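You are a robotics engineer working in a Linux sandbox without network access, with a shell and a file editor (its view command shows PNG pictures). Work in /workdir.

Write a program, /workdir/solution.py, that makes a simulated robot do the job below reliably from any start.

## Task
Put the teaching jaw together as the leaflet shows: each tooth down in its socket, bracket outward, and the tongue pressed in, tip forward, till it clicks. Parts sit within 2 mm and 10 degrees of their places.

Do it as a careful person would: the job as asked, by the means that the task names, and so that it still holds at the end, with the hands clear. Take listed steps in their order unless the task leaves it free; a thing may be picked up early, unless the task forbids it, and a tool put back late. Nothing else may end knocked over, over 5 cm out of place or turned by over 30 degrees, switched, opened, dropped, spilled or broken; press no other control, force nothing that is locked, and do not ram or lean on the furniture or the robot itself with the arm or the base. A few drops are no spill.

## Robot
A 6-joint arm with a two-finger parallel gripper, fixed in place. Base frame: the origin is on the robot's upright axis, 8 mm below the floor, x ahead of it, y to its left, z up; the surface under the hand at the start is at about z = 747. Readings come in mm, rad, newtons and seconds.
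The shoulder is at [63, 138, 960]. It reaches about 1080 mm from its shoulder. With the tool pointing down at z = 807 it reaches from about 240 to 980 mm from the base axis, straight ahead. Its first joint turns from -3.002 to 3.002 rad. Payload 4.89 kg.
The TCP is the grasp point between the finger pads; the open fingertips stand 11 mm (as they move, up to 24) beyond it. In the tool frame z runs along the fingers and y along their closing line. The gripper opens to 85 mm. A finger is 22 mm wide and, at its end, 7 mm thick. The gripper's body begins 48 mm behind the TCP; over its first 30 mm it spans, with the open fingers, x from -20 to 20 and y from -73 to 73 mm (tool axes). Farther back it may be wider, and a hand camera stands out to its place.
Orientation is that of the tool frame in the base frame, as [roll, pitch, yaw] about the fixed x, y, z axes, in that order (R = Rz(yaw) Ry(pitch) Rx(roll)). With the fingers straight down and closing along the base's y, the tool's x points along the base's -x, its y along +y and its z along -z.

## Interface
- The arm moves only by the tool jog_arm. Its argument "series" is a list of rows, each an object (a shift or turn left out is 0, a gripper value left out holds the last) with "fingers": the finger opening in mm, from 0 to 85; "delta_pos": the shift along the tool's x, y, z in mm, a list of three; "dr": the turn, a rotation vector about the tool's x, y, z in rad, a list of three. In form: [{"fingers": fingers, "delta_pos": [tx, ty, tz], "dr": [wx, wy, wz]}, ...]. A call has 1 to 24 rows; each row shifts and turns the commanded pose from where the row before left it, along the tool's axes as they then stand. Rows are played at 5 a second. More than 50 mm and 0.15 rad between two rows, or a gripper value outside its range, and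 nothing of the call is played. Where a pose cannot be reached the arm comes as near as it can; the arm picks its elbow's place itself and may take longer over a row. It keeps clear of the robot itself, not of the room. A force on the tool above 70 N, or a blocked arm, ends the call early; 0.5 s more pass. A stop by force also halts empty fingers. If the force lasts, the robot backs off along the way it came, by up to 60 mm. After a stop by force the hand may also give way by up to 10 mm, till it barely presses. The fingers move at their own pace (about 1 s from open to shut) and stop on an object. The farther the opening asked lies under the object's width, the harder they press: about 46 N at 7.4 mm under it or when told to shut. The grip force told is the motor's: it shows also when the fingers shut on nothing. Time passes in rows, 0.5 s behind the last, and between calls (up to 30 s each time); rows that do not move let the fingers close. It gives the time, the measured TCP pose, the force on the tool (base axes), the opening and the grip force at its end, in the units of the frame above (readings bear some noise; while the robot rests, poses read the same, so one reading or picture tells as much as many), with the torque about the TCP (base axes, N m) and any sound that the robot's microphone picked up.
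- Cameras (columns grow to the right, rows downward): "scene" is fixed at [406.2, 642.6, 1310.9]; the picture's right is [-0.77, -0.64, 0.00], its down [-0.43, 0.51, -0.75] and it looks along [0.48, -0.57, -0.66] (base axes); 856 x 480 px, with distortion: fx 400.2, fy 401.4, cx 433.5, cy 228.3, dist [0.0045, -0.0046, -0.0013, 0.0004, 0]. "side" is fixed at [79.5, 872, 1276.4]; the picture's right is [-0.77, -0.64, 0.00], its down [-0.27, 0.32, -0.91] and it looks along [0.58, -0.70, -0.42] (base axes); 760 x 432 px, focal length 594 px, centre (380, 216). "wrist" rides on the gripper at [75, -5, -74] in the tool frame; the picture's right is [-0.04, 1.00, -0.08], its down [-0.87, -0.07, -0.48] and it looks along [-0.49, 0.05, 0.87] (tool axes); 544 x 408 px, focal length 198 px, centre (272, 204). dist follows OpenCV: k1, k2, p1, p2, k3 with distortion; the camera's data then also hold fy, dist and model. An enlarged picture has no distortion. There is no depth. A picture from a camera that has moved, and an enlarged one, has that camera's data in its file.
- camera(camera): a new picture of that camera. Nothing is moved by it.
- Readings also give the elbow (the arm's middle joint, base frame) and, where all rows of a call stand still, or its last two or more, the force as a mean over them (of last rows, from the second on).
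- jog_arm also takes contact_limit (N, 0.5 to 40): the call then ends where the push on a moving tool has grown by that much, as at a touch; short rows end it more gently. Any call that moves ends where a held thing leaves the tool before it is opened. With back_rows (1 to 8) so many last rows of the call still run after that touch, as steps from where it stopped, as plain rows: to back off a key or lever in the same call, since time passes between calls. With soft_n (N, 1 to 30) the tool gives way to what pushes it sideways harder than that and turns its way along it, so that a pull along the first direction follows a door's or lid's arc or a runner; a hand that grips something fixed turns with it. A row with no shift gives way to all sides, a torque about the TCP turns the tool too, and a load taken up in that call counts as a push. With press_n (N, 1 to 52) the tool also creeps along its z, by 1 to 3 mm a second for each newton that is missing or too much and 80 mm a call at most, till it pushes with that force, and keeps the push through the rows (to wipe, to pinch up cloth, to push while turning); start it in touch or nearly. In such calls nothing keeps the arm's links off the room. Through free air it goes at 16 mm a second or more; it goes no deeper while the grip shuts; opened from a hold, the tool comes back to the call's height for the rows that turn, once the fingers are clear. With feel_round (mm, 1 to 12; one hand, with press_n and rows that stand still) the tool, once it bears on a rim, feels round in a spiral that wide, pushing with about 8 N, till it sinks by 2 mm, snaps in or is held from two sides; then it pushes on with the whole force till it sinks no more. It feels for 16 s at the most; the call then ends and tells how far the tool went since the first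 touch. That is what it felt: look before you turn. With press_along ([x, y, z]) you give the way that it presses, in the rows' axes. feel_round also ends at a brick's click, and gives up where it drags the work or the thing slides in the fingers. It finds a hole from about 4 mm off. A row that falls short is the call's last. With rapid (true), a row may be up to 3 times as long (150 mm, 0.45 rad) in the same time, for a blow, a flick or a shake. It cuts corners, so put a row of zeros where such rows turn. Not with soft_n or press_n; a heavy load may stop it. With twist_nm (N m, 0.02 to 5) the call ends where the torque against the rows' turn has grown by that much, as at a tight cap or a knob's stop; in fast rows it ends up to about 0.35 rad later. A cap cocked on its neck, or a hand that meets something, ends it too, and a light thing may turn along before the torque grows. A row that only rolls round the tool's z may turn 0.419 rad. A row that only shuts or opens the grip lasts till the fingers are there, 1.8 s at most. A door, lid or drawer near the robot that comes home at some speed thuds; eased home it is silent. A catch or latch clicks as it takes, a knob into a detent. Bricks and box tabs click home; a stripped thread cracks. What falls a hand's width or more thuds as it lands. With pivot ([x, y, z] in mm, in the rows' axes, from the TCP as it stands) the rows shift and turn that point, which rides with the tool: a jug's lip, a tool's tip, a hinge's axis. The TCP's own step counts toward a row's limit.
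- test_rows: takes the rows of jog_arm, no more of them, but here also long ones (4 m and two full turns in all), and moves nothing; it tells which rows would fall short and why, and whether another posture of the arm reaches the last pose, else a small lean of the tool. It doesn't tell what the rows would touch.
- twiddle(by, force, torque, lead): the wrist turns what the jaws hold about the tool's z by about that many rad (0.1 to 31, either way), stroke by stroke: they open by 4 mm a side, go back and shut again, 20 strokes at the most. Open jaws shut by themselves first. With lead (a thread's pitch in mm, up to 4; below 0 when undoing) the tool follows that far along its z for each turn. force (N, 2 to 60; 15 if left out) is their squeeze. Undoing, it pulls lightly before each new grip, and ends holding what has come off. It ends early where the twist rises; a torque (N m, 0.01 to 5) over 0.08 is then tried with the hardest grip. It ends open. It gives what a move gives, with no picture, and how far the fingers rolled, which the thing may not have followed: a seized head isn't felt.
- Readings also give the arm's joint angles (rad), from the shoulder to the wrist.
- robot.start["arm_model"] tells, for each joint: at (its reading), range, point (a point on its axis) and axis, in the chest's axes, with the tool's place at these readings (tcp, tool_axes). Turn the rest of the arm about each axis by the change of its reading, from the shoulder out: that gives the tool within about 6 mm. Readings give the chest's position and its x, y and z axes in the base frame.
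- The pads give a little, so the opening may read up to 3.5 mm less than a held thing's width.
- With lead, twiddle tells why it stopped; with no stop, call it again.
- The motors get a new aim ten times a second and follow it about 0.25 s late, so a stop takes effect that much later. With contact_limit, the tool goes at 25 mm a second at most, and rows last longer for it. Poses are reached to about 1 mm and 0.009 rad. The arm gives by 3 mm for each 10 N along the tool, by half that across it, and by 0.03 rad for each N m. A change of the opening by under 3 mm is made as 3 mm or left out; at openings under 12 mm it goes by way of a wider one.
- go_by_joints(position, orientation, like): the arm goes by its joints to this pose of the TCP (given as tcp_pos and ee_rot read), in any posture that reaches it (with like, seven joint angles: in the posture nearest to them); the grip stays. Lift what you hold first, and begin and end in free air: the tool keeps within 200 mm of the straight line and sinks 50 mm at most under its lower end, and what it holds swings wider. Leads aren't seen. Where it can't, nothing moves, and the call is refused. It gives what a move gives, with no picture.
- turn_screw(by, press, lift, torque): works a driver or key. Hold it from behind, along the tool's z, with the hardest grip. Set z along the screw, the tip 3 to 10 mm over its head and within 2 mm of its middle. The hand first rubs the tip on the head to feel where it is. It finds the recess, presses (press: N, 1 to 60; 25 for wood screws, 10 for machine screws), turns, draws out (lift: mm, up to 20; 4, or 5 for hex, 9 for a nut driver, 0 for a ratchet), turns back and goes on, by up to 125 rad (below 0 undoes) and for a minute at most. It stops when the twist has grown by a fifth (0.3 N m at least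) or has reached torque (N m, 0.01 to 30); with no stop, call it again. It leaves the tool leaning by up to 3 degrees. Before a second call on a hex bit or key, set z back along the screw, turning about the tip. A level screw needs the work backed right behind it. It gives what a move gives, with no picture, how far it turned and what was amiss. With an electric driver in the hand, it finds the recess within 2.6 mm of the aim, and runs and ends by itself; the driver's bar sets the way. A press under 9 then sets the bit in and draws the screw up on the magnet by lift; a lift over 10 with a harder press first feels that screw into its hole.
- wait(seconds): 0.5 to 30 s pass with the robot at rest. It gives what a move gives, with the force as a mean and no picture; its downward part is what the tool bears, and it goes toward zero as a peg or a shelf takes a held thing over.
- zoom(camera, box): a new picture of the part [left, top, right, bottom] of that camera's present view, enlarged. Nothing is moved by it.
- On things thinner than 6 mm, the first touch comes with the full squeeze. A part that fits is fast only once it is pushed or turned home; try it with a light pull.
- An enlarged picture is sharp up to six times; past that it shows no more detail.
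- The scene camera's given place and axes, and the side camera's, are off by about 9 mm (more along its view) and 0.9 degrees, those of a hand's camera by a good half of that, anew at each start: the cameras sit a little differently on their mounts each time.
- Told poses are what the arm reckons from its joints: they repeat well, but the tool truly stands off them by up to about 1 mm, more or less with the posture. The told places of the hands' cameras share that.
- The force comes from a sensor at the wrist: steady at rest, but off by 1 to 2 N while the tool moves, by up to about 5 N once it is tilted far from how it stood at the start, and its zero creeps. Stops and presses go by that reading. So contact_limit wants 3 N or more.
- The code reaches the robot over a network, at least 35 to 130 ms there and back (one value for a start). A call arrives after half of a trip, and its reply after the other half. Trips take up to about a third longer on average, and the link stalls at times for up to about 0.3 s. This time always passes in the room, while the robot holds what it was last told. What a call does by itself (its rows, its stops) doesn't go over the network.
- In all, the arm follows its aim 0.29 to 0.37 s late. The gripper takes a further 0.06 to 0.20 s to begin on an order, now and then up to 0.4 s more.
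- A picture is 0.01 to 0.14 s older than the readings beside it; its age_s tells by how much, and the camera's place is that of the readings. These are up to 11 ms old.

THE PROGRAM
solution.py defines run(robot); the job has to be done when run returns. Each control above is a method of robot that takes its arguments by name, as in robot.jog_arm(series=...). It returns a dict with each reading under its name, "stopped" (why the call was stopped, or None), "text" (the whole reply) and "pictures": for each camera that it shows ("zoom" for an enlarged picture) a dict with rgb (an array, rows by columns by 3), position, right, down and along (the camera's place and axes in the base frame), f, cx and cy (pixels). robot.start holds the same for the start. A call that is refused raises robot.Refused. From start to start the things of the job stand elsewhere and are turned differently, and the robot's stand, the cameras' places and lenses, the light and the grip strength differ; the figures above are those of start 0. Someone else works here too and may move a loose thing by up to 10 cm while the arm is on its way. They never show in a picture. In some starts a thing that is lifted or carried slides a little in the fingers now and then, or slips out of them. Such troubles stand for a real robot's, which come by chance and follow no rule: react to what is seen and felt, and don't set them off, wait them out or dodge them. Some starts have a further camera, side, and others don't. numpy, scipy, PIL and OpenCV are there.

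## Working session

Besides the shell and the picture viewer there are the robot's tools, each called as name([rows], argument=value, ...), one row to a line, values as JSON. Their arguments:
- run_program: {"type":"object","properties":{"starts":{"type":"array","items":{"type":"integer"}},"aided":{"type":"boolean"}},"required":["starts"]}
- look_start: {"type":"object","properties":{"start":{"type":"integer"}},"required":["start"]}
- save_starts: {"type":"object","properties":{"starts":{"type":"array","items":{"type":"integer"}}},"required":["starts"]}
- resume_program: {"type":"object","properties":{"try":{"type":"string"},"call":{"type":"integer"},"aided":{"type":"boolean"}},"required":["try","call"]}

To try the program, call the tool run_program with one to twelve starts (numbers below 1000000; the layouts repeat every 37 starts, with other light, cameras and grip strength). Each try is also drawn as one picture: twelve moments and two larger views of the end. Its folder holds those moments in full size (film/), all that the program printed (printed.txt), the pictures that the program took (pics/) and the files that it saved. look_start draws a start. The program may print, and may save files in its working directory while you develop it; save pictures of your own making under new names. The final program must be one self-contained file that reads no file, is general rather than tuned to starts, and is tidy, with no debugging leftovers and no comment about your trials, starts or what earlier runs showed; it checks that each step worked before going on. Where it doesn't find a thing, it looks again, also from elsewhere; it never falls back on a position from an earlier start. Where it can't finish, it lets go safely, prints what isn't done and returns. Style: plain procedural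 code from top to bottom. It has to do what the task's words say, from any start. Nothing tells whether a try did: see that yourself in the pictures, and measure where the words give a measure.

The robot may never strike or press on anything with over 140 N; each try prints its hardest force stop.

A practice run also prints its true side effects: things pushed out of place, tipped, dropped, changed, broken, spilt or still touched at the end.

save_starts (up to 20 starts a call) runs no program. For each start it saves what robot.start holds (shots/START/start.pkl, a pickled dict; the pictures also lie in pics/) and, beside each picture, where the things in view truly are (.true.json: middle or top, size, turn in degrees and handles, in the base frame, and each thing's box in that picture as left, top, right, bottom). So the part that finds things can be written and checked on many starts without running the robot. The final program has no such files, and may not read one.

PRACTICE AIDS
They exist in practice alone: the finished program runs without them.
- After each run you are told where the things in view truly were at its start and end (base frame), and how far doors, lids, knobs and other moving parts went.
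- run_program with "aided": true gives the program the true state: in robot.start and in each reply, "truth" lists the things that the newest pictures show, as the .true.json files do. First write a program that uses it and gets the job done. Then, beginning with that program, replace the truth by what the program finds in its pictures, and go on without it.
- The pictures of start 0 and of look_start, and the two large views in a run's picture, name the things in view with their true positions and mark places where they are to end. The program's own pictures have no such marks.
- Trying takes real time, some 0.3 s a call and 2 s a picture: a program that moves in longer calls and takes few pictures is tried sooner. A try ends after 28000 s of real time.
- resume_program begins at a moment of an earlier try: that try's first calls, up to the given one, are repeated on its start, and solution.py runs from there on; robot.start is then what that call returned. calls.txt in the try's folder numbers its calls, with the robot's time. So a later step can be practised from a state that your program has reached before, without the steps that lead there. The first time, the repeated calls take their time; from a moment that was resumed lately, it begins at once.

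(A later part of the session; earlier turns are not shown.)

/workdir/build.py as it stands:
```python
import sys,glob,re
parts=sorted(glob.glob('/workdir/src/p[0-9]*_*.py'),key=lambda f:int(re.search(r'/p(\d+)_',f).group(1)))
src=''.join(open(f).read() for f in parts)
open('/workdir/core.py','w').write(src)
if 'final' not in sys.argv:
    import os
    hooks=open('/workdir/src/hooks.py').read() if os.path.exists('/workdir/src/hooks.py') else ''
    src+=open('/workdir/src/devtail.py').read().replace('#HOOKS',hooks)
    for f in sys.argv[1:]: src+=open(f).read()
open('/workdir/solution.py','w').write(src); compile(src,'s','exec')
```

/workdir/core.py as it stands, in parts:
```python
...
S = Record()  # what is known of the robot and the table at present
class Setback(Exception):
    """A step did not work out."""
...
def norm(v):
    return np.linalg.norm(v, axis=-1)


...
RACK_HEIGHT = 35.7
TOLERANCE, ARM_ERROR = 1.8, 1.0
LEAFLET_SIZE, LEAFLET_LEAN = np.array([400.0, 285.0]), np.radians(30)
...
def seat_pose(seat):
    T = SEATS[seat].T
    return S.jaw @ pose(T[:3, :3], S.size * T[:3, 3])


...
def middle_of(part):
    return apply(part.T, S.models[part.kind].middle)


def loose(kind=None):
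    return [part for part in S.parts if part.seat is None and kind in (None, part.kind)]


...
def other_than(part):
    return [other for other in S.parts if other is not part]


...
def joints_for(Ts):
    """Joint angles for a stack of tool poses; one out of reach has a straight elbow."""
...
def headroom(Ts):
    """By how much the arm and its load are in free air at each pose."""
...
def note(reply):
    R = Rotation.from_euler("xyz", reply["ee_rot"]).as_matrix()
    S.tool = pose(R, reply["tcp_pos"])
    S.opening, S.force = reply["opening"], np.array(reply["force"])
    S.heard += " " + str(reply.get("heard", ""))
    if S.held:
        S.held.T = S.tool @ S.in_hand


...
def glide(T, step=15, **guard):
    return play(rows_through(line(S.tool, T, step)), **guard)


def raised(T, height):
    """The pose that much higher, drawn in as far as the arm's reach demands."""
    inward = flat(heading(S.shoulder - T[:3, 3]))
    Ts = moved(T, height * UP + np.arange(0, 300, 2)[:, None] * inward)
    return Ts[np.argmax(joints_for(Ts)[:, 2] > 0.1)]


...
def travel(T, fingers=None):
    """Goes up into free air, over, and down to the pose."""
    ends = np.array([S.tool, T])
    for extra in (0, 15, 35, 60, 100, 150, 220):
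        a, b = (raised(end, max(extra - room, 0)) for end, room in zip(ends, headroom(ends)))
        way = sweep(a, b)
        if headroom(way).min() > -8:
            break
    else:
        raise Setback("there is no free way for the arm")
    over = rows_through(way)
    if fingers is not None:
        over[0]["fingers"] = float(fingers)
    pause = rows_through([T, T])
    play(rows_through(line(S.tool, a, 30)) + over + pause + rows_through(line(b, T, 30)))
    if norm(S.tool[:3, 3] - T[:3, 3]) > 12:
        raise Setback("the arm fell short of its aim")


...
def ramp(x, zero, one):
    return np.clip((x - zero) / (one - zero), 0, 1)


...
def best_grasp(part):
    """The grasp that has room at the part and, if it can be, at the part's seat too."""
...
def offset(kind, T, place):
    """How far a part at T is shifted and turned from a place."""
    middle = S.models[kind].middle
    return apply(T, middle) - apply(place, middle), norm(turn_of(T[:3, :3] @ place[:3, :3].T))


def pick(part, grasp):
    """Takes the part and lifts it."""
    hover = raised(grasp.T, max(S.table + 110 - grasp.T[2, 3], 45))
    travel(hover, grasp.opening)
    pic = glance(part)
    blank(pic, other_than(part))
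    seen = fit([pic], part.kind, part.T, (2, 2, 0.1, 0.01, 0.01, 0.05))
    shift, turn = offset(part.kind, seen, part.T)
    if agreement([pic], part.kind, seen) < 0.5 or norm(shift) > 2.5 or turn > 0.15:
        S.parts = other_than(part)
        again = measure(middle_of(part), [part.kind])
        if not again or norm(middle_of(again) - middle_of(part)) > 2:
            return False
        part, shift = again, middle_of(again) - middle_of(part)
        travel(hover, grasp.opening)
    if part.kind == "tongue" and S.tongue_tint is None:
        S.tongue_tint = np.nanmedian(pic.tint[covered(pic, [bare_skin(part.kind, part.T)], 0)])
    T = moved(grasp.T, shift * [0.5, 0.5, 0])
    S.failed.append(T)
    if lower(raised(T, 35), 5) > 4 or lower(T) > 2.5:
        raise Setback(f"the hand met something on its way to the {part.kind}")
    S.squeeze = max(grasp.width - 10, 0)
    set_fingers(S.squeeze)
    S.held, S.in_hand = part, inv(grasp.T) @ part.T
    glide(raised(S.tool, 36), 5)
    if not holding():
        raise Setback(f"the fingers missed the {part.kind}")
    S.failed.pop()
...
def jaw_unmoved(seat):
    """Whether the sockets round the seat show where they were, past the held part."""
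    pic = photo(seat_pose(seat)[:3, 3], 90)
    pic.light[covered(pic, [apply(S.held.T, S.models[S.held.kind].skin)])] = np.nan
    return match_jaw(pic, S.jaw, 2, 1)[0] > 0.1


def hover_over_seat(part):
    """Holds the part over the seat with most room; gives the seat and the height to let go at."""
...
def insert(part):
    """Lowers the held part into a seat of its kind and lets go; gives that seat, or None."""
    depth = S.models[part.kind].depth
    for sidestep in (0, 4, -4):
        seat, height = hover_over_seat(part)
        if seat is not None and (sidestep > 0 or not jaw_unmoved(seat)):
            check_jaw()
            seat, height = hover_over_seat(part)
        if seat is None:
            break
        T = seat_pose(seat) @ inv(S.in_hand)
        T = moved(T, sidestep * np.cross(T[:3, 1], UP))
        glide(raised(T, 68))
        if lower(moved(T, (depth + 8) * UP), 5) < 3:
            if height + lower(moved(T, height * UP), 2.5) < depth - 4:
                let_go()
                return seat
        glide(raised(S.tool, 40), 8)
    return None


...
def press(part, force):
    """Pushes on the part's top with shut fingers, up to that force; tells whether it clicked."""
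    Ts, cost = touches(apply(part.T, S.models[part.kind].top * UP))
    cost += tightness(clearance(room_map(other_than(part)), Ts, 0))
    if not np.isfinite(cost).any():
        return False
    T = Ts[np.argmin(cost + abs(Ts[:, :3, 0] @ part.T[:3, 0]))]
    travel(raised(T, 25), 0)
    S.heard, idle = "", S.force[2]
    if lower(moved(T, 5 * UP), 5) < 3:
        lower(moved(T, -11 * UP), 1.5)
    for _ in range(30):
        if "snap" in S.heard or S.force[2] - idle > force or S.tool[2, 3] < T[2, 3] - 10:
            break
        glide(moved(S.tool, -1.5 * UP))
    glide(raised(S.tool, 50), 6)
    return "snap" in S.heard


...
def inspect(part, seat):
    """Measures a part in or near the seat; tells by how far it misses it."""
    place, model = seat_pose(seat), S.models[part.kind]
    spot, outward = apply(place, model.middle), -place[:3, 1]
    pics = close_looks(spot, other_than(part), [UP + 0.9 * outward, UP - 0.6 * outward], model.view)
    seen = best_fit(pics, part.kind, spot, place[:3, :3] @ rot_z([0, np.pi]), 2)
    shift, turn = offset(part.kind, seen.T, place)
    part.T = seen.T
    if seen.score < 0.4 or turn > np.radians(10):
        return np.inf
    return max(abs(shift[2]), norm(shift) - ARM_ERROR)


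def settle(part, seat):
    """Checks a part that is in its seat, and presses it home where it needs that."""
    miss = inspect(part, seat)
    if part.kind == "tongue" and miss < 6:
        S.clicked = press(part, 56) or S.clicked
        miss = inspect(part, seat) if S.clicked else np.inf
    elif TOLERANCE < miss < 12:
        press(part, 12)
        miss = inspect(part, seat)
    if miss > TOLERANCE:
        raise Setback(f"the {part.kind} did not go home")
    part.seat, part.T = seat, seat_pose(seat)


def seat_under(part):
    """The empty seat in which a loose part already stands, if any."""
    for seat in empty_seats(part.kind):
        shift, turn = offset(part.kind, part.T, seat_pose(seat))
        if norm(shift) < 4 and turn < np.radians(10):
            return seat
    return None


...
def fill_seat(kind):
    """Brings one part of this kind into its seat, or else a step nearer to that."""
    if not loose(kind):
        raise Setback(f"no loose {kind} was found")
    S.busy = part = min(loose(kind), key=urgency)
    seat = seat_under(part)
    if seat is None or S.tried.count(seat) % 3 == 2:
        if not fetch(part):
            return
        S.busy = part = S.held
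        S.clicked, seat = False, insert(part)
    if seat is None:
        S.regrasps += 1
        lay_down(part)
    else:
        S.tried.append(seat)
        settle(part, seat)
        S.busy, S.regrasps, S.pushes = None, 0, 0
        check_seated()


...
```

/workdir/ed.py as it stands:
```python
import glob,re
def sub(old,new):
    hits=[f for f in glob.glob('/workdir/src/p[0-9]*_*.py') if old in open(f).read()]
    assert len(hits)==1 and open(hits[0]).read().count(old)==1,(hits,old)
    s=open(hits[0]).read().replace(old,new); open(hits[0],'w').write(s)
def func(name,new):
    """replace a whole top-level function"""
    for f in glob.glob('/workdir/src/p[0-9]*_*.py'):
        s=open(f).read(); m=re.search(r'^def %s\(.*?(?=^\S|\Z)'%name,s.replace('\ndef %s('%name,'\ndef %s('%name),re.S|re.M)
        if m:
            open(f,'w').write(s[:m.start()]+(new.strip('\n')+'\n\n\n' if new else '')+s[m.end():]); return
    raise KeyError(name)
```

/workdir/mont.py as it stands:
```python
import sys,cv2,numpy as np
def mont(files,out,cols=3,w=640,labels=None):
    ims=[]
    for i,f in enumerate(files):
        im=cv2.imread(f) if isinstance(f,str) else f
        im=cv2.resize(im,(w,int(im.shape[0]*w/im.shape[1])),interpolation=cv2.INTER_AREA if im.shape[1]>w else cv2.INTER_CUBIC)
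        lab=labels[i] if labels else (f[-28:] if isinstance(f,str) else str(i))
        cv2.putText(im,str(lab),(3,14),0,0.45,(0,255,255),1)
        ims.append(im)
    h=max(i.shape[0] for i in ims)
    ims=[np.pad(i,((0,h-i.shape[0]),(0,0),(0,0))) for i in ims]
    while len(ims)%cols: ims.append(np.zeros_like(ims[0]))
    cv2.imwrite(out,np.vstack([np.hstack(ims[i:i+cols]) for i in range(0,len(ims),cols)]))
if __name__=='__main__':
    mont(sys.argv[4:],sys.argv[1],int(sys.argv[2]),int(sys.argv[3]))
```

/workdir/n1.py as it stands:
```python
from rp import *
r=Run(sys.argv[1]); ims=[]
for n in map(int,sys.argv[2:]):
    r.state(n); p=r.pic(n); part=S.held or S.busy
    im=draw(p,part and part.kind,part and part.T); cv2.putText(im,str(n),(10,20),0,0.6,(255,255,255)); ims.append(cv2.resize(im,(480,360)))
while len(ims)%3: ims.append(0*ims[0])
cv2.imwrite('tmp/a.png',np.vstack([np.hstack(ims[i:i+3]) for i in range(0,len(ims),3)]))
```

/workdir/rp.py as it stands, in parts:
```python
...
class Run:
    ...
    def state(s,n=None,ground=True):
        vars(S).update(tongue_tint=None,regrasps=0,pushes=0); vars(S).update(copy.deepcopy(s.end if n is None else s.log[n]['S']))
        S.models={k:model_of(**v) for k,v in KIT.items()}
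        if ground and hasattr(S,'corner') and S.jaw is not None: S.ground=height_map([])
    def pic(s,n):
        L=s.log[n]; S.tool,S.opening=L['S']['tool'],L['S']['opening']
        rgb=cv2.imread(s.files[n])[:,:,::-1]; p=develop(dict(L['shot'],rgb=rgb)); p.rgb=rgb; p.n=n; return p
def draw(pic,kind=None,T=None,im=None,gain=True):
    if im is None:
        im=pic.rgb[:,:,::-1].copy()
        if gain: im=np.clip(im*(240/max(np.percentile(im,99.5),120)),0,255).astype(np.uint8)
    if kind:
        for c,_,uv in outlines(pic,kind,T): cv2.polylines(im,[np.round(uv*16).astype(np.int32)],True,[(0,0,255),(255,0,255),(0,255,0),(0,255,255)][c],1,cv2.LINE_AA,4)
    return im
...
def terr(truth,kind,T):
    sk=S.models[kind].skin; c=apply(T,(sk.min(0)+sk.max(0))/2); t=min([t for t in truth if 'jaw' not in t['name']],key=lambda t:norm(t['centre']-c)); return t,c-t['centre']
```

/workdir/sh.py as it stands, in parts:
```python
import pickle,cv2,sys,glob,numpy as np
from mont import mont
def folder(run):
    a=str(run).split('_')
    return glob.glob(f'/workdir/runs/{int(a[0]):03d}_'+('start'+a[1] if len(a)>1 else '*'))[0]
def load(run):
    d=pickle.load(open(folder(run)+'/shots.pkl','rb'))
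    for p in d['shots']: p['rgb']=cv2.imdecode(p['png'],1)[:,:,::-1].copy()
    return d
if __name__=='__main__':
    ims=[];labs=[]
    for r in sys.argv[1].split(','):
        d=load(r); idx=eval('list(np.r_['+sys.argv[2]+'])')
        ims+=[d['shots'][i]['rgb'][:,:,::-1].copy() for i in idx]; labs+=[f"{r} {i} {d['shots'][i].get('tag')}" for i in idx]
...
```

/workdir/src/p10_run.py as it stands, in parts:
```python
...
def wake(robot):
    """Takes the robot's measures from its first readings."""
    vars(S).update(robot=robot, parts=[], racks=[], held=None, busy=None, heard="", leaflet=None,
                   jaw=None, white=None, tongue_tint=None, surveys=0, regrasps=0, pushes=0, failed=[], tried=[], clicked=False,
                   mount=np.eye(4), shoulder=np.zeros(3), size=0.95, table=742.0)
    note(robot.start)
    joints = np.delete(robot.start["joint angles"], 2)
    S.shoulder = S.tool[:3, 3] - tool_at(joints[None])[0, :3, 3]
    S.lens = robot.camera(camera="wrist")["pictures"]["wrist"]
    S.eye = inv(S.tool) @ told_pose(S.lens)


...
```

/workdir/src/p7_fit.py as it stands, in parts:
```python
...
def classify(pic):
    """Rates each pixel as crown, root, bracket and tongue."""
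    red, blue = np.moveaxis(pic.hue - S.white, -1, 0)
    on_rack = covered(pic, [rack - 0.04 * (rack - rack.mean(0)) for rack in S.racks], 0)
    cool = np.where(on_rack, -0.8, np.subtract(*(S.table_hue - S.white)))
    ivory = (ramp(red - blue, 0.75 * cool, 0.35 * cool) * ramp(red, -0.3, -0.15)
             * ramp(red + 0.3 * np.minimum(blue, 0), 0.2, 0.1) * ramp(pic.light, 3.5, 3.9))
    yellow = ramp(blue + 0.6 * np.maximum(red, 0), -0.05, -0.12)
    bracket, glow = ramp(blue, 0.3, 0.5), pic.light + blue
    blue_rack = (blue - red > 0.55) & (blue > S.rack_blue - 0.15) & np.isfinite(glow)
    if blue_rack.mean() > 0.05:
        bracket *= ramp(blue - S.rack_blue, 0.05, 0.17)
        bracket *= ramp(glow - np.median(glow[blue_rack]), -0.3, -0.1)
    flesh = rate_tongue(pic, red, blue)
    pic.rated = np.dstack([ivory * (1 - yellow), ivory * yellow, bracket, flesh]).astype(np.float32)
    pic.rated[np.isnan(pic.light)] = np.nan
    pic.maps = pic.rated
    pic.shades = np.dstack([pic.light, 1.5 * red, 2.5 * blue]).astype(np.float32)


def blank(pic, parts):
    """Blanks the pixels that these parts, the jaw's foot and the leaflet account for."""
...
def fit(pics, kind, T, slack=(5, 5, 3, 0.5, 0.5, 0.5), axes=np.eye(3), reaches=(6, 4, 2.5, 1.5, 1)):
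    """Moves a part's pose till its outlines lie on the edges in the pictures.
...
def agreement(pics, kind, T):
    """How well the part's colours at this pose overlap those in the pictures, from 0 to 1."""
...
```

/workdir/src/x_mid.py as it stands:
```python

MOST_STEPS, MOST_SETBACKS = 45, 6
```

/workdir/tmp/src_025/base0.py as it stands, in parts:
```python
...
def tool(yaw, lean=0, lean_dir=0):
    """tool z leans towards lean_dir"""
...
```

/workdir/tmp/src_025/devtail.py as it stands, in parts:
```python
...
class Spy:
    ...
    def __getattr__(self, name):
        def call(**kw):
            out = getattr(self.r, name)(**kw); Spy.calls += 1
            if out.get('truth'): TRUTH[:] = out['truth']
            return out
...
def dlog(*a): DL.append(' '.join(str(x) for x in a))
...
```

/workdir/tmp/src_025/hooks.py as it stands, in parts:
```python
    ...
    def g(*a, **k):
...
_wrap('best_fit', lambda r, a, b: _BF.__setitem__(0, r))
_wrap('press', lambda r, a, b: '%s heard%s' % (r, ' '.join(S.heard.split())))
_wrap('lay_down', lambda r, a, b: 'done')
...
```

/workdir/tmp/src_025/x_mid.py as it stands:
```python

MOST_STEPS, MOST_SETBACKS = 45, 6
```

View /workdir/tmp/a.png

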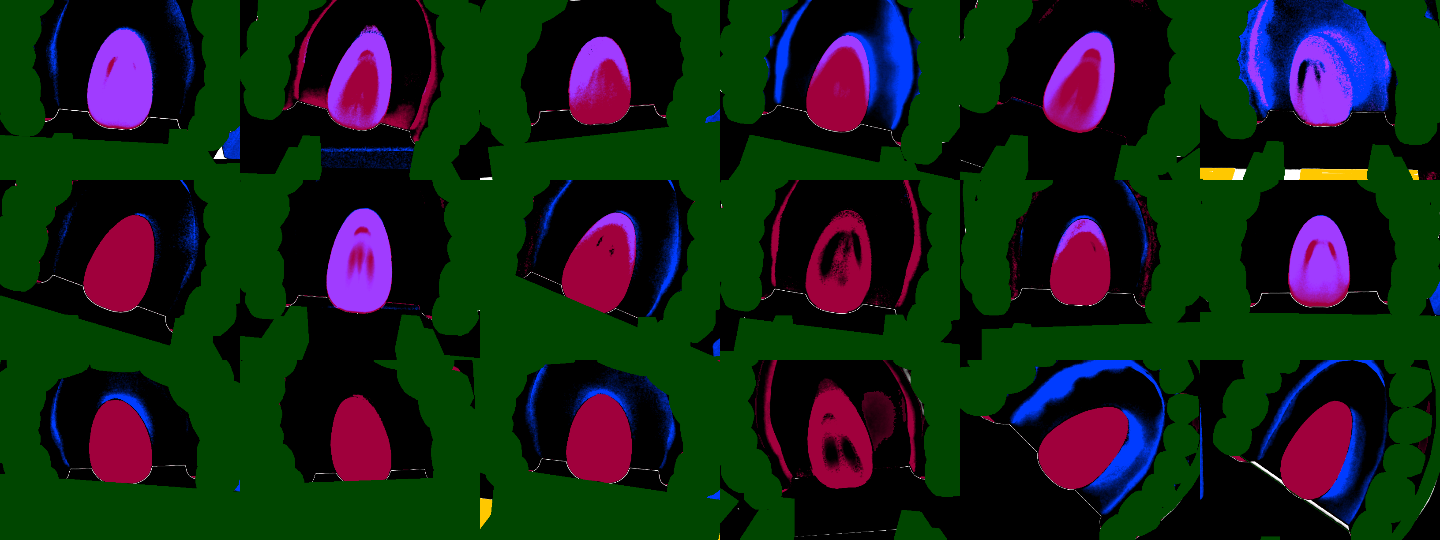

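```bash
cd /workdir && cat > e.py <<'E'
from ed import *
sub("bracket, glow = ramp(blue, 0.3, 0.5), pic.light + blue","bracket, glow = ramp(blue, 0.3, 0.5) * ramp(red, 0.5, 0.3), pic.light + blue")
sub('''    S.heard += " " + str(reply.get("heard", ""))
''','''    S.clicked = S.clicked or "snap" in str(reply.get("heard"))
''')
sub('heard="", ','')
sub('''S.heard, idle = "", S.force[2]''','idle = S.force[2]')
sub('''if "snap" in S.heard or S.force''','if S.clicked or S.force')
sub('''    glide(raised(S.tool, 50), 6)
    return "snap" in S.heard
''','''    glide(raised(S.tool, 50), 6)
''')
sub('''up to that force; tells whether it clicked."""''','''till it clicks or up to that force."""''')
sub('''    if not np.isfinite(cost).any():
        return False
    T = Ts[np.argmin(cost + abs''','''    if not np.isfinite(cost).any():
        raise Setback(f"there is no room to press on the {part.kind}")
    T = Ts[np.argmin(cost + abs''')
sub('''        S.clicked, seat = False, insert(part)
''','''        S.clicked = False
        seat = insert(part)
''')
sub('''    if seen.score < 0.4 or turn > np.radians(10):
        return np.inf
    return max(abs(shift[2]), norm(shift) - ARM_ERROR)
''','''    if seen.score < 0.4 or turn > 2.5 * TURN_TOLERANCE:
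        return np.inf
    return max(abs(shift[2]), norm(shift) - ARM_ERROR, TOLERANCE * turn / TURN_TOLERANCE)
''')
sub("TOLERANCE, ARM_ERROR = 1.8, 1.0","TOLERANCE, TURN_TOLERANCE, ARM_ERROR = 1.8, np.radians(10), 1.0")
sub("if norm(shift) < 4 and turn < np.radians(10):","if norm(shift) < 5 and turn < 1.5 * TURN_TOLERANCE:")
func("settle",'''
def settle(part, seat):
    """Checks a part that is in its seat, and presses it home where it needs that."""
    miss = inspect(part, seat)
    if part.kind == "tongue":
        if miss < 6 and not S.clicked:
            press(part, 56)
        home = S.clicked and inspect(part, seat) < 6
    else:
        if TOLERANCE < miss < 12:
            press(part, 12)
            miss = inspect(part, seat)
        home = miss <= TOLERANCE
    if not home:
        raise Setback(f"the {part.kind} did not go home")
    part.seat, part.T = seat, seat_pose(seat)
''')
sub("""    for sidestep in (0, 4, -4):
        seat, height = hover_over_seat(part)
        if seat is not None and (sidestep > 0 or not jaw_unmoved(seat)):
""","""    for attempt, sidestep in enumerate((0, 0, 3, -3)):
        seat, height = hover_over_seat(part)
        if seat is not None and (attempt or not jaw_unmoved(seat)):
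""")
sub("""over[0]["fingers"] = float(fingers)""","""over[0]["fingers"] = float(min(fingers, 85))""")
sub("""    hover = raised(grasp.T, max(S.table + 110 - grasp.T[2, 3], 45))
""","""    S.failed.append(grasp.T)
    hover = raised(grasp.T, max(S.table + 110 - grasp.T[2, 3], 45))
""")
sub("""    S.failed.append(T)
""","")
E
python3 e.py; python3 build.py; cat > n4.py <<'E'
from rp import *
r=Run('25_9'); r.state(122); part=min(loose(),key=lambda p:norm(middle_of(p)[:2]-(705,583))); g=best_grasp(part); h=raised(g.T, max(S.table + 110 - g.T[2, 3], 45))
print(joints_for(np.array([S.tool,g.T,h,raised(h,100)])),headroom(np.array([h])))
r=Run('25_13'); ims=[]
for n in (96,100,122,150):
    r.state(n); p=r.pic(n); part=S.busy; classify(p); blank(p,other_than(part)); seen=fit([p], part.kind, part.T, (2, 2, 0.1, 0.01, 0.01, 0.05))
    print(n,part.kind,terr(r.log[n]['truth'],part.kind,part.T)[1],offset(part.kind,seen,part.T),agreement([p],part.kind,seen),part.score); ims.append(cv2.resize(draw(p,part.kind,part.T),(320,240)))
cv2.imwrite('tmp/a.png',np.hstack(ims))
E
python3 n4.py; grep -A5 "fell short" runs/025_start9/dlog.txt | cut -c1-150; sed -n 346,352p runs/025_start9/calls.txt
```

```text
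[[ 0.31  0.42  1.69  2.18  1.77 -1.96]
 [ 0.85  1.36  0.81  2.46  2.69 -1.89]
 [ 0.85  1.21  0.88  2.38  2.69 -1.89]
 [ 0.85  1.08  0.87  2.24  2.69 -1.89]] [-7.43]
96 premolar [5.78 4.22 0.55] (array([-5.39, -4.38,  0.04]), np.float64(0.02165941463560311)) 0.9025107245394651 0.8906399372051944
100 premolar [3.82 4.44 0.86] (array([-4.26, -4.63,  0.01]), np.float64(0.005813626895792025)) 0.8789417505564361 0.8835378080289767
122 canine [ 3.96  6.74 -0.74] (array([-5.03, -6.02,  0.04]), np.float64(0.01274593739978853)) 0.9018099551507213 0.8767020646122394
150 incisor [5.36 6.87 0.27] (array([-4.61, -6.23,  0.01]), np.float64(0.006413418101834568)) 0.850396541625631 0.8700270978034016
  ! pick c345 #123 the arm fell short of its aim
  ident #130 [715.7 579.8 742.9] incisor 0.82  d[0.2 1.1 0.1] tilt 82/83  0.4s
survey c350 #124 lack [0, 0, 0, 0, 0, 0] racks 2 2.3s
best_grasp c368 #133 incisor [705.2 583.2 739.7] tilt 82: cost 3.2 lean 65 w 19.9 +14 y[0.  1.  0.2] z[ 0.3  0.2 -0.9] at [-4.3  0.2  3.7] 1.3s
check_hold c377 #134 [-0.2 -0.1 -0.4] 0deg | was  d[-0.1 -0.8  1.1] tilt 0/1 yaw -1 | now  d[-0.2 -0.9  0.8] tilt 0/1 yaw -1 | open 18.5 0.0s
insert c375 #134 seat 0 lean 19 rel [0.4 0.5 4.5] 0deg 0.4s
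346 666.9 s jog_arm
347 668.5 s wait
348 669.4 s jog_arm
349 672.4 s jog_arm
350 672.5 s zoom
351 676.3 s jog_arm
352 676.4 s zoom
```

View /workdir/tmp/a.png

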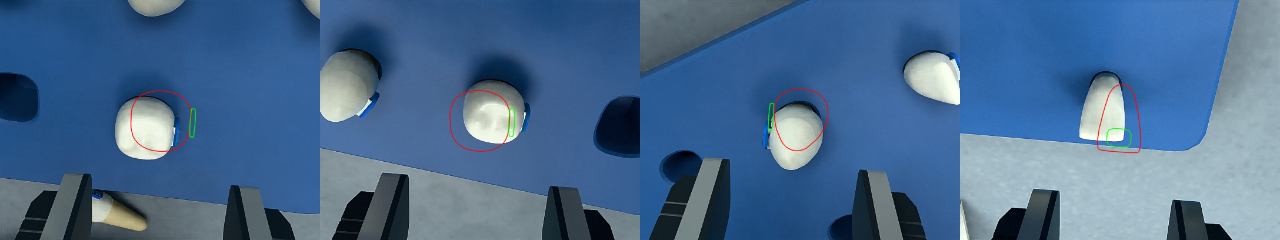

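```bash
cd /workdir && cat > n8.py <<'E'
from rp import *
for name in sys.argv[1:]:
    r=Run(name); t0=r.truth; prev={}
    for n,L in enumerate(r.log):
        out=[]
        for t in L['truth']:
            s=min([s for s in t0 if s['name']==t['name']] or [t],key=lambda s:norm(np.subtract(s['centre'],t['centre']))); d=np.subtract(t['centre'],s['centre']); k=tuple(s['centre'])
            if norm(d)<14 and norm(d-prev.get(k,0))>1.5: out.append((t['name'][:7],np.int32(k[:2]).tolist(),d.round().tolist())); prev[k]=d
        if out: print(name,n,L['call'],L['who'][-4:-2],out[:2])
E
python3 n8.py 25_13 25_1 25_4 25_5 25_8 25_9 25_10; sed -n '/^best_grasp/,$p' runs/025_start13/dlog.txt | grep "best_grasp\|lower" | head -8 | cut -c1-150; sed -n 344,347p runs/025_start9/calls.txt
```

```text
25_13 61 136 ['g', 'check_hold'] [('large m', [775, -81], [-1.0, 1.0, 1.0])]
25_13 67 158 ['g', 'check_hold'] [('incisor', [876, 474], [-5.0, -6.0, 0.0]), ('canine ', [820, 473], [-4.0, -6.0, 1.0])]
25_4 61 133 ['g', 'check_hold'] [('incisor', [748, 165], [0.0, 0.0, -2.0])]
25_4 67 155 ['g', 'check_hold'] [('canine ', [738, 630], [-1.0, -1.0, -1.0]), ('premola', [743, 572], [-1.0, -1.0, -2.0])]
25_9 67 156 ['g', 'check_hold'] [('premola', [709, 452], [0.0, 0.0, 2.0])]
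25_9 79 198 ['g', 'check_hold'] [('premola', [802, 25], [0.0, 0.0, -2.0])]
best_grasp c127 #60 small molar [723.1 -20.4 785.7] tilt 5: cost 0.3 lean 0 w 26.9 +14 y[ 0. -1. -0.] z[ 0.1  0.  -1. ] at [ 0.8 -0.5  0.5] 1.4s
best_grasp c148 #66 small molar [766.9 414.2 786.3] tilt 2: cost 0.2 lean 0 w 26.8 +14 y[-0.  1.  0.] z[ 0.  0. -1.] at [ 0.3 -0.7  2.2] 1.2s
lower c160 #69 short -1.0 F[ 0.1 -0.2 -0.7] 0.0s
lower c161 #69 short 1.4 F[ 0.1 -0.2 -0.4] 0.0s
best_grasp c170 #72 large molar [639.5 357.9 778.1] tilt 1: cost 0.1 lean 0 w 30.3 +14 y[ 0.  1. -0.] z[ 0. -0. -1.] at [ 0.1 -0.6  4.9] 1.7s
best_grasp c191 #78 large molar [774.5 -80.7 787.4] tilt 2: cost 0.9 lean 11 w 30.3 +14 y[ 0.  1. -0.] z[-0.2 -0.  -1. ] at [ 1.7 -0.7  9.6] 1.4s
best_grasp c211 #84 premolar [914.5  29.8 752.9] tilt 80: cost 2.6 lean 54 w 24.2 +14 y[-0.1  1.   0. ] z[ 0.4  0.  -0.9] at [-0.7 -0.8  5.3] 1.6s
best_grasp c232 #90 premolar [641.1 104.5 753.1] tilt 80: cost 2.6 lean 44 w 24.2 +14 y[-0.1  1.   0. ] z[ 0.6  0.  -0.8] at [ 0.7 -0.7  6. ] 1.3s
344 662.6 s jog_arm
345 662.7 s zoom
346 666.9 s jog_arm
347 668.5 s wait
```

```bash
cd /workdir && python3 n8.py 19_2 19_11 19_15 19_16 19_20 19_28 19_29 19_31 19_33 19_36 18_0 18_3 18_12 18_21 | awk 'length($0)>0' | grep -v "^$" | grep "[3-9]\.0\|1[0-9]\.0" | cut -c1-150 | head; sed -n 148,160p runs/025_start13/calls.txt | tr '\n' ';'; grep "c15[0-9]" runs/025_start13/dlog.txt | cut -c1-170; python3 n1.py 25_13 66 67 68
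```

```text
19_2 177 516 ['measure', 'close_looks'] [('incisor', [824, 690], [-4.0, 3.0, 0.0])]
19_2 201 611 ['measure', 'close_looks'] [('incisor', [824, 690], [-2.0, 4.0, 0.0])]
19_2 205 626 ['take_stock', 'check_jaw'] [('incisor', [824, 690], [-5.0, 6.0, 0.0])]
19_15 132 370 ['measure', 'close_looks'] [('incisor', [890, 665], [3.0, 0.0, 0.0])]
19_15 156 458 ['measure', 'close_looks'] [('incisor', [890, 665], [6.0, 2.0, 0.0])]
19_15 165 490 ['measure', 'close_looks'] [('incisor', [890, 665], [7.0, 4.0, 0.0])]
19_20 187 484 ['measure', 'close_looks'] [('incisor', [898, 656], [4.0, 4.0, 1.0])]
19_20 193 510 ['measure', 'close_looks'] [('incisor', [898, 656], [5.0, 2.0, 0.0])]
19_20 214 586 ['measure', 'close_looks'] [('incisor', [898, 656], [7.0, 1.0, 0.0])]
19_20 241 698 ['measure', 'close_looks'] [('incisor', [898, 656], [9.0, 1.0, 0.0])]
148 287.8 s zoom;149 294.7 s jog_arm;150 298.4 s jog_arm;151 298.5 s zoom;152 300.1 s jog_arm;153 302.6 s jog_arm;154 304.8 s jog_arm;155 307.2 s jog_arm;156 313.1 s jog_arm;157 317.0 s jog_arm;158 317.1 s zoom;159 317.2 s zoom;160 318.2 s jog_arm;check_hold c157 #67 [-0.2  0.2  0.2] 2deg | was  d[ 1.   0.2 -0. ] tilt 0/4 yaw 0 | now  d[0.4 0.5 0.2] tilt 1/4 yaw 0 | open 25.5 0.0s
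insert c155 #67 seat 13 lean 1 rel [-0.2  0.7  6. ] 0deg 0.4s
```

View /workdir/tmp/a.png

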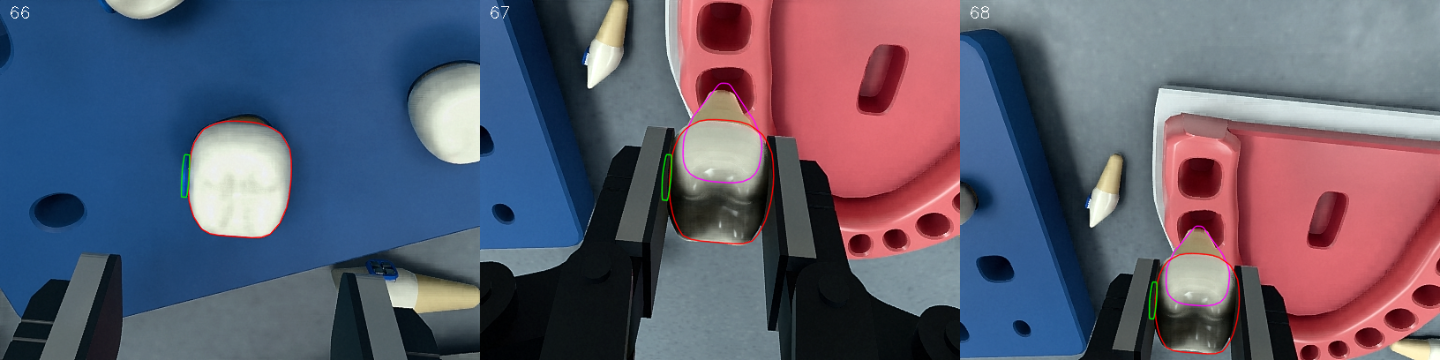

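```bash
cd /workdir && cat > e.py <<'E'
from ed import *
sub("""    if norm(S.tool[:3, 3] - T[:3, 3]) > 12:
        raise Setback("the arm fell short of its aim")
""","""    miss = norm(S.tool[:3, 3] - T[:3, 3])
    if miss > 12:
        raise Setback(f"the arm fell {miss:.0f} mm short of its aim")
""")
E
python3 e.py; python3 - <<'E'
s=open('/workdir/src/hooks.py').read()
s=s.replace("'%s heard%s' % (r, ' '.join(S.heard.split()))","'%s' % S.clicked")
open('/workdir/src/hooks.py','w').write(s)
s=open('/workdir/src/devtail.py').read()
s=s.replace("            if out.get('truth')","            Spy.last = (kw, out.get('text'), out.get('joint angles'))\n            if out.get('truth')")
open('/workdir/src/devtail.py','w').write(s)
open('/workdir/src/hooks.py','a').write('''
_travel = travel
def travel(T, fingers=None):
    a = S.tool
    try: _travel(T, fingers)
    except Setback as e:
        if 'short' in str(e): dlog('  TRAVEL', joints_for(np.array([a, T, S.tool])).round(2).tolist(), len(Spy.last[0]['series']), repr(Spy.last[1][:700]), Spy.last[2])
        raise
''')
E
python3 build.py src/x_mid.py
```

```text
(no output)
```

run_program(starts=[14,17,18,19,22,23,24,25], aided=true)

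```text
start 14: the program ran to its end; ended at 881 s after 468 calls; force stops 0; side effects: none; picture: runs/026_start14/film.png
truly, at the start (base frame, mm): teaching jaw middle [716.0, 288.0, 754.0], turned -92.0 degrees; incisor middle [668.0, 466.0, 736.0], turned -31.0 degrees; incisor middle [814.0, 595.0, 763.0], turned 85.0 degrees; incisor middle [646.0, -7.0, 736.0], turned 28.0 degrees; incisor middle [770.0, 119.0, 763.0], turned -101.0 degrees; canine tooth middle [761.0, 597.0, 766.0], turned -85.0 degrees; canine tooth middle [702.0, 81.0, 767.0], turned -136.0 degrees; premolar middle [707.0, 599.0, 764.0], turned -112.0 degrees; premolar middle [578.0, 150.0, 738.0], turned 98.0 degrees; premolar middle [758.0, 541.0, 764.0], turned -109.0 degrees; premolar middle [877.0, 178.0, 738.0], turned 84.0 degrees; large molar middle [653.0, 601.0, 761.0], turned 88.0 degrees; large molar middle [754.0, 66.0, 762.0], turned -16.0 degrees; small molar middle [718.0, 134.0, 761.0], turned -87.0 degrees; small molar middle [705.0, 543.0, 762.0], turned -111.0 degrees; model tongue middle [807.0, 47.0, 769.0], turned 164.0 degrees
truly, at the end (base frame, mm): teaching jaw middle [716.0, 288.0, 754.0], turned -92.0 degrees; incisor middle [656.0, 299.0, 778.0], turned -103.0 degrees; incisor middle [663.0, 315.0, 778.0], turned -127.0 degrees; incisor middle [655.0, 282.0, 778.0], turned -80.0 degrees; incisor middle [661.0, 266.0, 778.0], turned -63.0 degrees; canine tooth middle [676.0, 329.0, 780.0], turned -140.0 degrees; canine tooth middle [673.0, 251.0, 780.0], turned -43.0 degrees; premolar middle [713.0, 349.0, 776.0], turned -161.0 degrees; premolar middle [690.0, 238.0, 776.0], turned -32.0 degrees; premolar middle [694.0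, 341.0, 776.0], turned -155.0 degrees; premolar middle [709.0, 228.0, 776.0], turned -23.0 degrees; large molar middle [740.0, 356.0, 776.0], turned -170.0 degrees; large molar middle [735.0, 219.0, 776.0], turned -15.0 degrees; small molar middle [766.0, 214.0, 775.0], turned -6.0 degrees; small molar middle [771.0, 358.0, 775.0], turned -180.0 degrees; model tongue middle [743.0, 287.0, 769.0], turned -93.0 degrees
The jaw is put together.

start 17: the program ran to its end; ended at 929 s after 481 calls; force stops 0; side effects: none; picture: runs/026_start17/film.png
truly, at the start (base frame, mm): teaching jaw middle [654.0, 350.0, 769.0], turned -86.0 degrees; incisor middle [559.0, 448.0, 751.0], turned 87.0 degrees; incisor middle [777.0, 671.0, 751.0], turned -179.0 degrees; incisor middle [687.0, 212.0, 751.0], turned 67.0 degrees; incisor middle [672.0, 133.0, 779.0], turned 84.0 degrees; canine tooth middle [725.0, 604.0, 783.0], turned 57.0 degrees; canine tooth middle [611.0, 83.0, 782.0], turned -103.0 degrees; premolar middle [672.0, 620.0, 778.0], turned 74.0 degrees; premolar middle [800.0, 66.0, 753.0], turned 31.0 degrees; premolar middle [709.0, 550.0, 779.0], turned -132.0 degrees; premolar middle [776.0, 222.0, 753.0], turned 38.0 degrees; large molar middle [619.0, 635.0, 777.0], turned 74.0 degrees; large molar middle [666.0, 77.0, 778.0], turned -105.0 degrees; small molar middle [617.0, 140.0, 777.0], turned 65.0 degrees; small molar middle [656.0, 565.0, 777.0], turned -116.0 degrees; model tongue middle [723.0, 66.0, 785.0], turned 174.0 degrees
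truly, at the end (base frame, mm): teaching jaw middle [654.0, 350.0, 769.0], turned -86.0 degrees; incisor middle [591.0, 337.0, 794.0], turned -75.0 degrees; incisor middle [591.0, 355.0, 794.0], turned -99.0 degrees; incisor middle [599.0, 321.0, 794.0], turned -58.0 degrees; incisor middle [596.0, 372.0, 794.0], turned -118.0 degrees; canine tooth middle [608.0, 388.0, 797.0], turned -130.0 degrees; canine tooth middle [613.0, 307.0, 797.0], turned -39.0 degrees; premolar middle [645.0, 412.0, 793.0], turned -157.0 degrees; premolar middle [632.0, 295.0, 793.0], turned -28.0 degrees; premolar middle [652.0, 288.0, 793.0], turned -17.0 degrees; premolar middle [625.0, 401.0, 793.0], turned -148.0 degrees; large molar middle [671.0, 421.0, 792.0], turned -164.0 degrees; large molar middle [680.0, 281.0, 792.0], turned -8.0 degrees; small molar middle [712.0, 280.0, 792.0], turned 0.0 degrees; small molar middle [703.0, 427.0, 792.0], turned -174.0 degrees; model tongue middle [681.0, 352.0, 785.0], turned -86.0 degrees
The jaw is put together.

start 18: the program ran to its end; ended at 982 s after 496 calls; force stops 0; side effects: none; picture: runs/026_start18/film.png
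truly, at the start (base frame, mm): teaching jaw middle [681.0, 301.0, 774.0], turned -95.0 degrees; incisor middle [658.0, 447.0, 754.0], turned -7.0 degrees; incisor middle [676.0, 657.0, 754.0], turned -139.0 degrees; incisor middle [568.0, 185.0, 754.0], turned 47.0 degrees; incisor middle [752.0, 96.0, 785.0], turned 80.0 degrees; canine tooth middle [741.0, 580.0, 787.0], turned 91.0 degrees; canine tooth middle [675.0, 55.0, 788.0], turned 85.0 degrees; premolar middle [681.0, 579.0, 783.0], turned 85.0 degrees; premolar middle [899.0, 68.0, 756.0], turned 127.0 degrees; premolar middle [742.0, 518.0, 784.0], turned 118.0 degrees; premolar middle [803.0, 290.0, 756.0], turned -15.0 degrees; large molar middle [520.0, 481.0, 774.0], turned 97.0 degrees; large molar middle [732.0, 36.0, 782.0], turned 72.0 degrees; small molar middle [695.0, 114.0, 782.0], turned -115.0 degrees; small molar middle [682.0, 517.0, 781.0], turned 91.0 degrees; model tongue middle [791.0, 13.0, 791.0], turned 162.0 degrees
truly, at the end (base frame, mm): teaching jaw middle [681.0, 301.0, 774.0], turned -95.0 degrees; incisor middle [613.0, 316.0, 801.0], turned -107.0 degrees; incisor middle [612.0, 297.0, 801.0], turned -84.0 degrees; incisor middle [618.0, 279.0, 800.0], turned -64.0 degrees; incisor middle [622.0, 333.0, 801.0], turned -128.0 degrees; canine tooth middle [637.0, 348.0, 804.0], turned -144.0 degrees; canine tooth middle [630.0, 261.0, 804.0], turned -49.0 degrees; premolar middle [681.0, 369.0, 799.0], turned -165.0 degrees; premolar middle [670.0, 234.0, 799.0], turned -26.0 degrees; premolar middle [658.0, 360.0, 799.0], turned -153.0 degrees; premolar middle [649.0, 245.0, 799.0], turned -36.0 degrees; large molar middle [698.0, 223.0, 798.0], turned -15.0 degrees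; large molar middle [711.0, 375.0, 798.0], turned -173.0 degrees; small molar middle [732.0, 216.0, 798.0], turned -8.0 degrees; small molar middle [745.0, 376.0, 798.0], turned 178.0 degrees; model tongue middle [711.0, 298.0, 791.0], turned -95.0 degrees
The jaw is put together.

start 19: the program ran to its end; ended at 1190 s after 601 calls; force stops 0; side effects: none; picture: runs/026_start19/film.png
truly, at the start (base frame, mm): teaching jaw middle [743.0, 335.0, 763.0], turned -162.0 degrees; incisor middle [568.0, 416.0, 745.0], turned 81.0 degrees; incisor middle [755.0, 654.0, 745.0], turned -37.0 degrees; incisor middle [665.0, 188.0, 745.0], turned 164.0 degrees; incisor middle [788.0, 85.0, 773.0], turned 76.0 degrees; canine tooth middle [769.0, 558.0, 775.0], turned 85.0 degrees; canine tooth middle [727.0, 34.0, 776.0], turned -121.0 degrees; premolar middle [713.0, 562.0, 771.0], turned 86.0 degrees; premolar middle [675.0, -25.0, 747.0], turned -161.0 degrees; premolar middle [764.0, 501.0, 771.0], turned 85.0 degrees; premolar middle [845.0, 91.0, 771.0], turned 84.0 degrees; large molar middle [658.0, 567.0, 771.0], turned -101.0 degrees; large molar middle [782.0, 28.0, 771.0], turned -102.0 degrees; small molar middle [733.0, 91.0, 771.0], turned 174.0 degrees; small molar middle [709.0, 505.0, 771.0], turned 97.0 degrees; model tongue middle [840.0, 18.0, 779.0], turned 174.0 degrees
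truly, at the end (base frame, mm): teaching jaw middle [743.0, 335.0, 763.0], turned -162.0 degrees; incisor middle [732.0, 398.0, 788.0], turned -175.0 degrees; incisor middle [715.0, 392.0, 788.0], turned -150.0 degrees; incisor middle [702.0, 381.0, 788.0], turned -130.0 degrees; incisor middle [750.0, 397.0, 788.0], turned 167.0 degrees; canine tooth middle [768.0, 389.0, 791.0], turned 147.0 degrees; canine tooth middle [691.0, 364.0, 791.0], turned -114.0 degrees; premolar middle [801.0, 359.0, 787.0], turned 129.0 degrees; premolar middle [685.0, 343.0, 787.0], turned -102.0 degrees; premolar middle [682.0, 321.0, 787.0], turned -88.0 degrees; premolar middle [786.0, 375.0, 787.0], turned 137.0 degrees; large molar middle [817.0, 336.0, 786.0], turned 118.0 degrees; large molar middle [683.0, 292.0, 786.0], turned -84.0 degrees; small molar middle [689.0, 261.0, 785.0], turned -76.0 degrees; small molar middle [831.0, 307.0, 785.0], turned 111.0 degrees; model tongue middle [752.0, 309.0, 779.0], turned -162.0 degrees
Looking again, since the premolar did not go home.
Looking again, since stopped in row 10: the held thing left the tool; the commanded pose is now the measured one.
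The jaw is put together.

start 22: the program ran to its end; ended at 894 s after 477 calls; force stops 0; side effects: none; picture: runs/026_start22/film.png
truly, at the start (base frame, mm): teaching jaw middle [608.0, 358.0, 773.0], turned -96.0 degrees; incisor middle [510.0, 508.0, 783.0], turned -77.0 degrees; incisor middle [663.0, 689.0, 753.0], turned -39.0 degrees; incisor middle [470.0, 171.0, 753.0], turned -42.0 degrees; incisor middle [664.0, 110.0, 783.0], turned 115.0 degrees; canine tooth middle [618.0, 589.0, 788.0], turned -53.0 degrees; canine tooth middle [637.0, 28.0, 786.0], turned 121.0 degrees; premolar middle [559.0, 579.0, 782.0], turned -77.0 degrees; premolar middle [547.0, 170.0, 755.0], turned 150.0 degrees; premolar middle [629.0, 528.0, 784.0], turned -61.0 degrees; premolar middle [771.0, 184.0, 755.0], turned -102.0 degrees; large molar middle [431.0, 404.0, 773.0], turned -51.0 degrees; large molar middle [691.0, 54.0, 781.0], turned 115.0 degrees; small molar middle [610.0, 85.0, 780.0], turned 115.0 degrees; small molar middle [570.0, 518.0, 781.0], turned -74.0 degrees; model tongue middle [750.0, 77.0, 790.0], turned 27.0 degrees
truly, at the end (base frame, mm): teaching jaw middle [608.0, 358.0, 773.0], turned -96.0 degrees; incisor middle [550.0, 391.0, 800.0], turned -128.0 degrees; incisor middle [545.0, 337.0, 800.0], turned -64.0 degrees; incisor middle [539.0, 355.0, 800.0], turned -85.0 degrees; incisor middle [541.0, 374.0, 800.0], turned -108.0 degrees; canine tooth middle [566.0, 406.0, 803.0], turned -144.0 degrees; canine tooth middle [557.0, 319.0, 803.0], turned -48.0 degrees; premolar middle [596.0, 291.0, 798.0], turned -27.0 degrees; premolar middle [575.0, 303.0, 798.0], turned -38.0 degrees; premolar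 middle [610.0, 426.0, 798.0], turned -165.0 degrees; premolar middle [587.0, 418.0, 798.0], turned -156.0 degrees; large molar middle [624.0, 279.0, 798.0], turned -17.0 degrees; large molar middle [640.0, 431.0, 798.0], turned -175.0 degrees; small molar middle [658.0, 272.0, 797.0], turned -9.0 degrees; small molar middle [675.0, 432.0, 797.0], turned 177.0 degrees; model tongue middle [638.0, 355.0, 790.0], turned -96.0 degrees
The jaw is put together.

start 23: the program ran to its end; ended at 866 s after 464 calls; force stops 0; side effects: none; picture: runs/026_start23/film.png
truly, at the start (base frame, mm): teaching jaw middle [591.0, 249.0, 768.0], turned 177.0 degrees; incisor middle [881.0, 521.0, 748.0], turned -74.0 degrees; incisor middle [788.0, 516.0, 778.0], turned 79.0 degrees; incisor middle [530.0, 93.0, 748.0], turned -113.0 degrees; incisor middle [715.0, 47.0, 778.0], turned 78.0 degrees; canine tooth middle [729.0, 528.0, 782.0], turned 51.0 degrees; canine tooth middle [644.0, -3.0, 783.0], turned -73.0 degrees; premolar middle [669.0, 540.0, 777.0], turned 83.0 degrees; premolar middle [597.0, 71.0, 779.0], turned -129.0 degrees; premolar middle [716.0, 467.0, 777.0], turned 82.0 degrees; premolar middle [807.0, 133.0, 750.0], turned -53.0 degrees; large molar middle [505.0, 425.0, 768.0], turned 119.0 degrees; large molar middle [703.0, -15.0, 778.0], turned 66.0 degrees; small molar middle [656.0, 59.0, 776.0], turned 79.0 degrees; small molar middle [657.0, 479.0, 776.0], turned 168.0 degrees; model tongue middle [764.0, -31.0, 785.0], turned 168.0 degrees
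truly, at the end (base frame, mm): teaching jaw middle [591.0, 249.0, 768.0], turned 177.0 degrees; incisor middle [566.0, 311.0, 795.0], turned -150.0 degrees; incisor middle [621.0, 309.0, 795.0], turned 143.0 degrees; incisor middle [584.0, 318.0, 795.0], turned -169.0 degrees; incisor middle [604.0, 317.0, 795.0], turned 165.0 degrees; canine tooth middle [549.0, 298.0, 798.0], turned -134.0 degrees; canine tooth middle [637.0, 294.0, 798.0], turned 131.0 degrees; premolar middle [523.0, 257.0, 794.0], turned -112.0 degrees; premolar middle [650.0, 274.0, 794.0], turned 115.0 degrees; premolar middle [659.0, 252.0, 794.0], turned 108.0 degrees; premolar middle [534.0, 279.0, 794.0], turned -123.0 degrees; large molar middle [513.0, 228.0, 793.0], turned -104.0 degrees; large molar middle [667.0, 222.0, 793.0], turned 99.0 degrees; small molar middle [507.0, 194.0, 792.0], turned -96.0 degrees; small molar middle [669.0, 187.0, 792.0], turned 88.0 degrees; model tongue middle [590.0, 219.0, 785.0], turned 178.0 degrees
The jaw is put together.

start 24: the program ran to its end; ended at 925 s after 485 calls; force stops 0; side effects: none; picture: runs/026_start24/film.png
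truly, at the start (base frame, mm): teaching jaw middle [686.0, 251.0, 759.0], turned -86.0 degrees; incisor middle [601.0, 375.0, 739.0], turned 140.0 degrees; incisor middle [723.0, 603.0, 739.0], turned 159.0 degrees; incisor middle [626.0, -87.0, 739.0], turned -132.0 degrees; incisor middle [756.0, 33.0, 769.0], turned 87.0 degrees; canine tooth middle [795.0, 508.0, 772.0], turned -100.0 degrees; canine tooth middle [687.0, -19.0, 773.0], turned -128.0 degrees; premolar middle [736.0, 520.0, 768.0], turned -101.0 degrees; premolar middle [875.0, 7.0, 741.0], turned -107.0 degrees; premolar middle [782.0, 447.0, 769.0], turned 90.0 degrees; premolar middle [824.0, 104.0, 741.0], turned 136.0 degrees; large molar middle [677.0, 532.0, 767.0], turned -96.0 degrees; large molar middle [746.0, -28.0, 768.0], turned -9.0 degrees; small molar middle [697.0, 42.0, 766.0], turned 81.0 degrees; small molar middle [724.0, 459.0, 767.0], turned 70.0 degrees; model tongue middle [808.0, -42.0, 776.0], turned 171.0 degrees
truly, at the end (base frame, mm): teaching jaw middle [686.0, 251.0, 759.0], turned -86.0 degrees; incisor middle [617.0, 256.0, 786.0], turned -98.0 degrees; incisor middle [627.0, 219.0, 786.0], turned -54.0 degrees; incisor middle [619.0, 237.0, 786.0], turned -78.0 degrees; incisor middle [624.0, 274.0, 786.0], turned -114.0 degrees; canine tooth middle [637.0, 291.0, 789.0], turned -135.0 degrees; canine tooth middle [642.0, 204.0, 789.0], turned -38.0 degrees; premolar middle [676.0, 318.0, 784.0], turned -156.0 degrees; premolar middle [663.0, 191.0, 784.0], turned -21.0 degrees; premolar middle [655.0, 306.0, 784.0], turned -147.0 degrees; premolar middle [686.0, 183.0, 784.0], turned -17.0 degrees; large molar middle [705.0, 328.0, 783.0], turned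 -164.0 degrees; large molar middle [715.0, 177.0, 783.0], turned -10.0 degrees; small molar middle [739.0, 335.0, 783.0], turned -171.0 degrees; small molar middle [750.0, 175.0, 783.0], turned 1.0 degrees; model tongue middle [716.0, 253.0, 776.0], turned -86.0 degrees
The jaw is put together.

start 25: the program ran to its end; ended at 965 s after 517 calls; force stops 0; side effects: none; picture: runs/026_start25/film.png
truly, at the start (base frame, mm): teaching jaw middle [671.0, 326.0, 762.0], turned -74.0 degrees; incisor middle [609.0, 512.0, 772.0], turned -76.0 degrees; incisor middle [735.0, 629.0, 771.0], turned 119.0 degrees; incisor middle [893.0, 100.0, 744.0], turned -97.0 degrees; incisor middle [767.0, 113.0, 771.0], turned 90.0 degrees; canine tooth middle [686.0, 607.0, 775.0], turned 127.0 degrees; canine tooth middle [712.0, 58.0, 774.0], turned 87.0 degrees; premolar middle [636.0, 585.0, 772.0], turned -94.0 degrees; premolar middle [728.0, 207.0, 746.0], turned -37.0 degrees; premolar middle [708.0, 556.0, 771.0], turned -75.0 degrees; premolar middle [867.0, 192.0, 746.0], turned -110.0 degrees; large molar middle [587.0, 563.0, 770.0], turned -73.0 degrees; large molar middle [766.0, 57.0, 769.0], turned 84.0 degrees; small molar middle [713.0, 114.0, 769.0], turned 0.0 degrees; small molar middle [659.0, 534.0, 770.0], turned 128.0 degrees; model tongue middle [823.0, 52.0, 777.0], turned 179.0 degrees
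truly, at the end (base frame, mm): teaching jaw middle [671.0, 326.0, 762.0], turned -74.0 degrees; incisor middle [614.0, 300.0, 786.0], turned -58.0 degrees; incisor middle [611.0, 334.0, 786.0], turned -106.0 degrees; incisor middle [625.0, 286.0, 786.0], turned -43.0 degrees; incisor middle [609.0, 317.0, 786.0], turned -85.0 degrees; canine tooth middle [641.0, 276.0, 789.0], turned -25.0 degrees; canine tooth middle [619.0, 352.0, 789.0], turned -122.0 degrees; premolar middle [683.0, 266.0, 785.0], turned -4.0 degrees; premolar middle [633.0, 369.0, 785.0], turned -135.0 degrees; premolar middle [649.0, 383.0, 785.0], turned -144.0 degrees; premolar middle [662.0, 269.0, 785.0], turned -15.0 degrees; large molar middle [672.0, 398.0, 784.0], turned -151.0 degrees; large molar middle [711.0, 266.0, 784.0], turned 5.0 degrees; small molar middle [742.0, 271.0, 784.0], turned 14.0 degrees; small molar middle [701.0, 410.0, 784.0], turned -161.0 degrees; model tongue middle [697.0, 334.0, 777.0], turned -73.0 degrees
Looking again, since stopped in row 6: the held thing left the tool; the commanded pose is now the measured one.
The jaw is put together.
```

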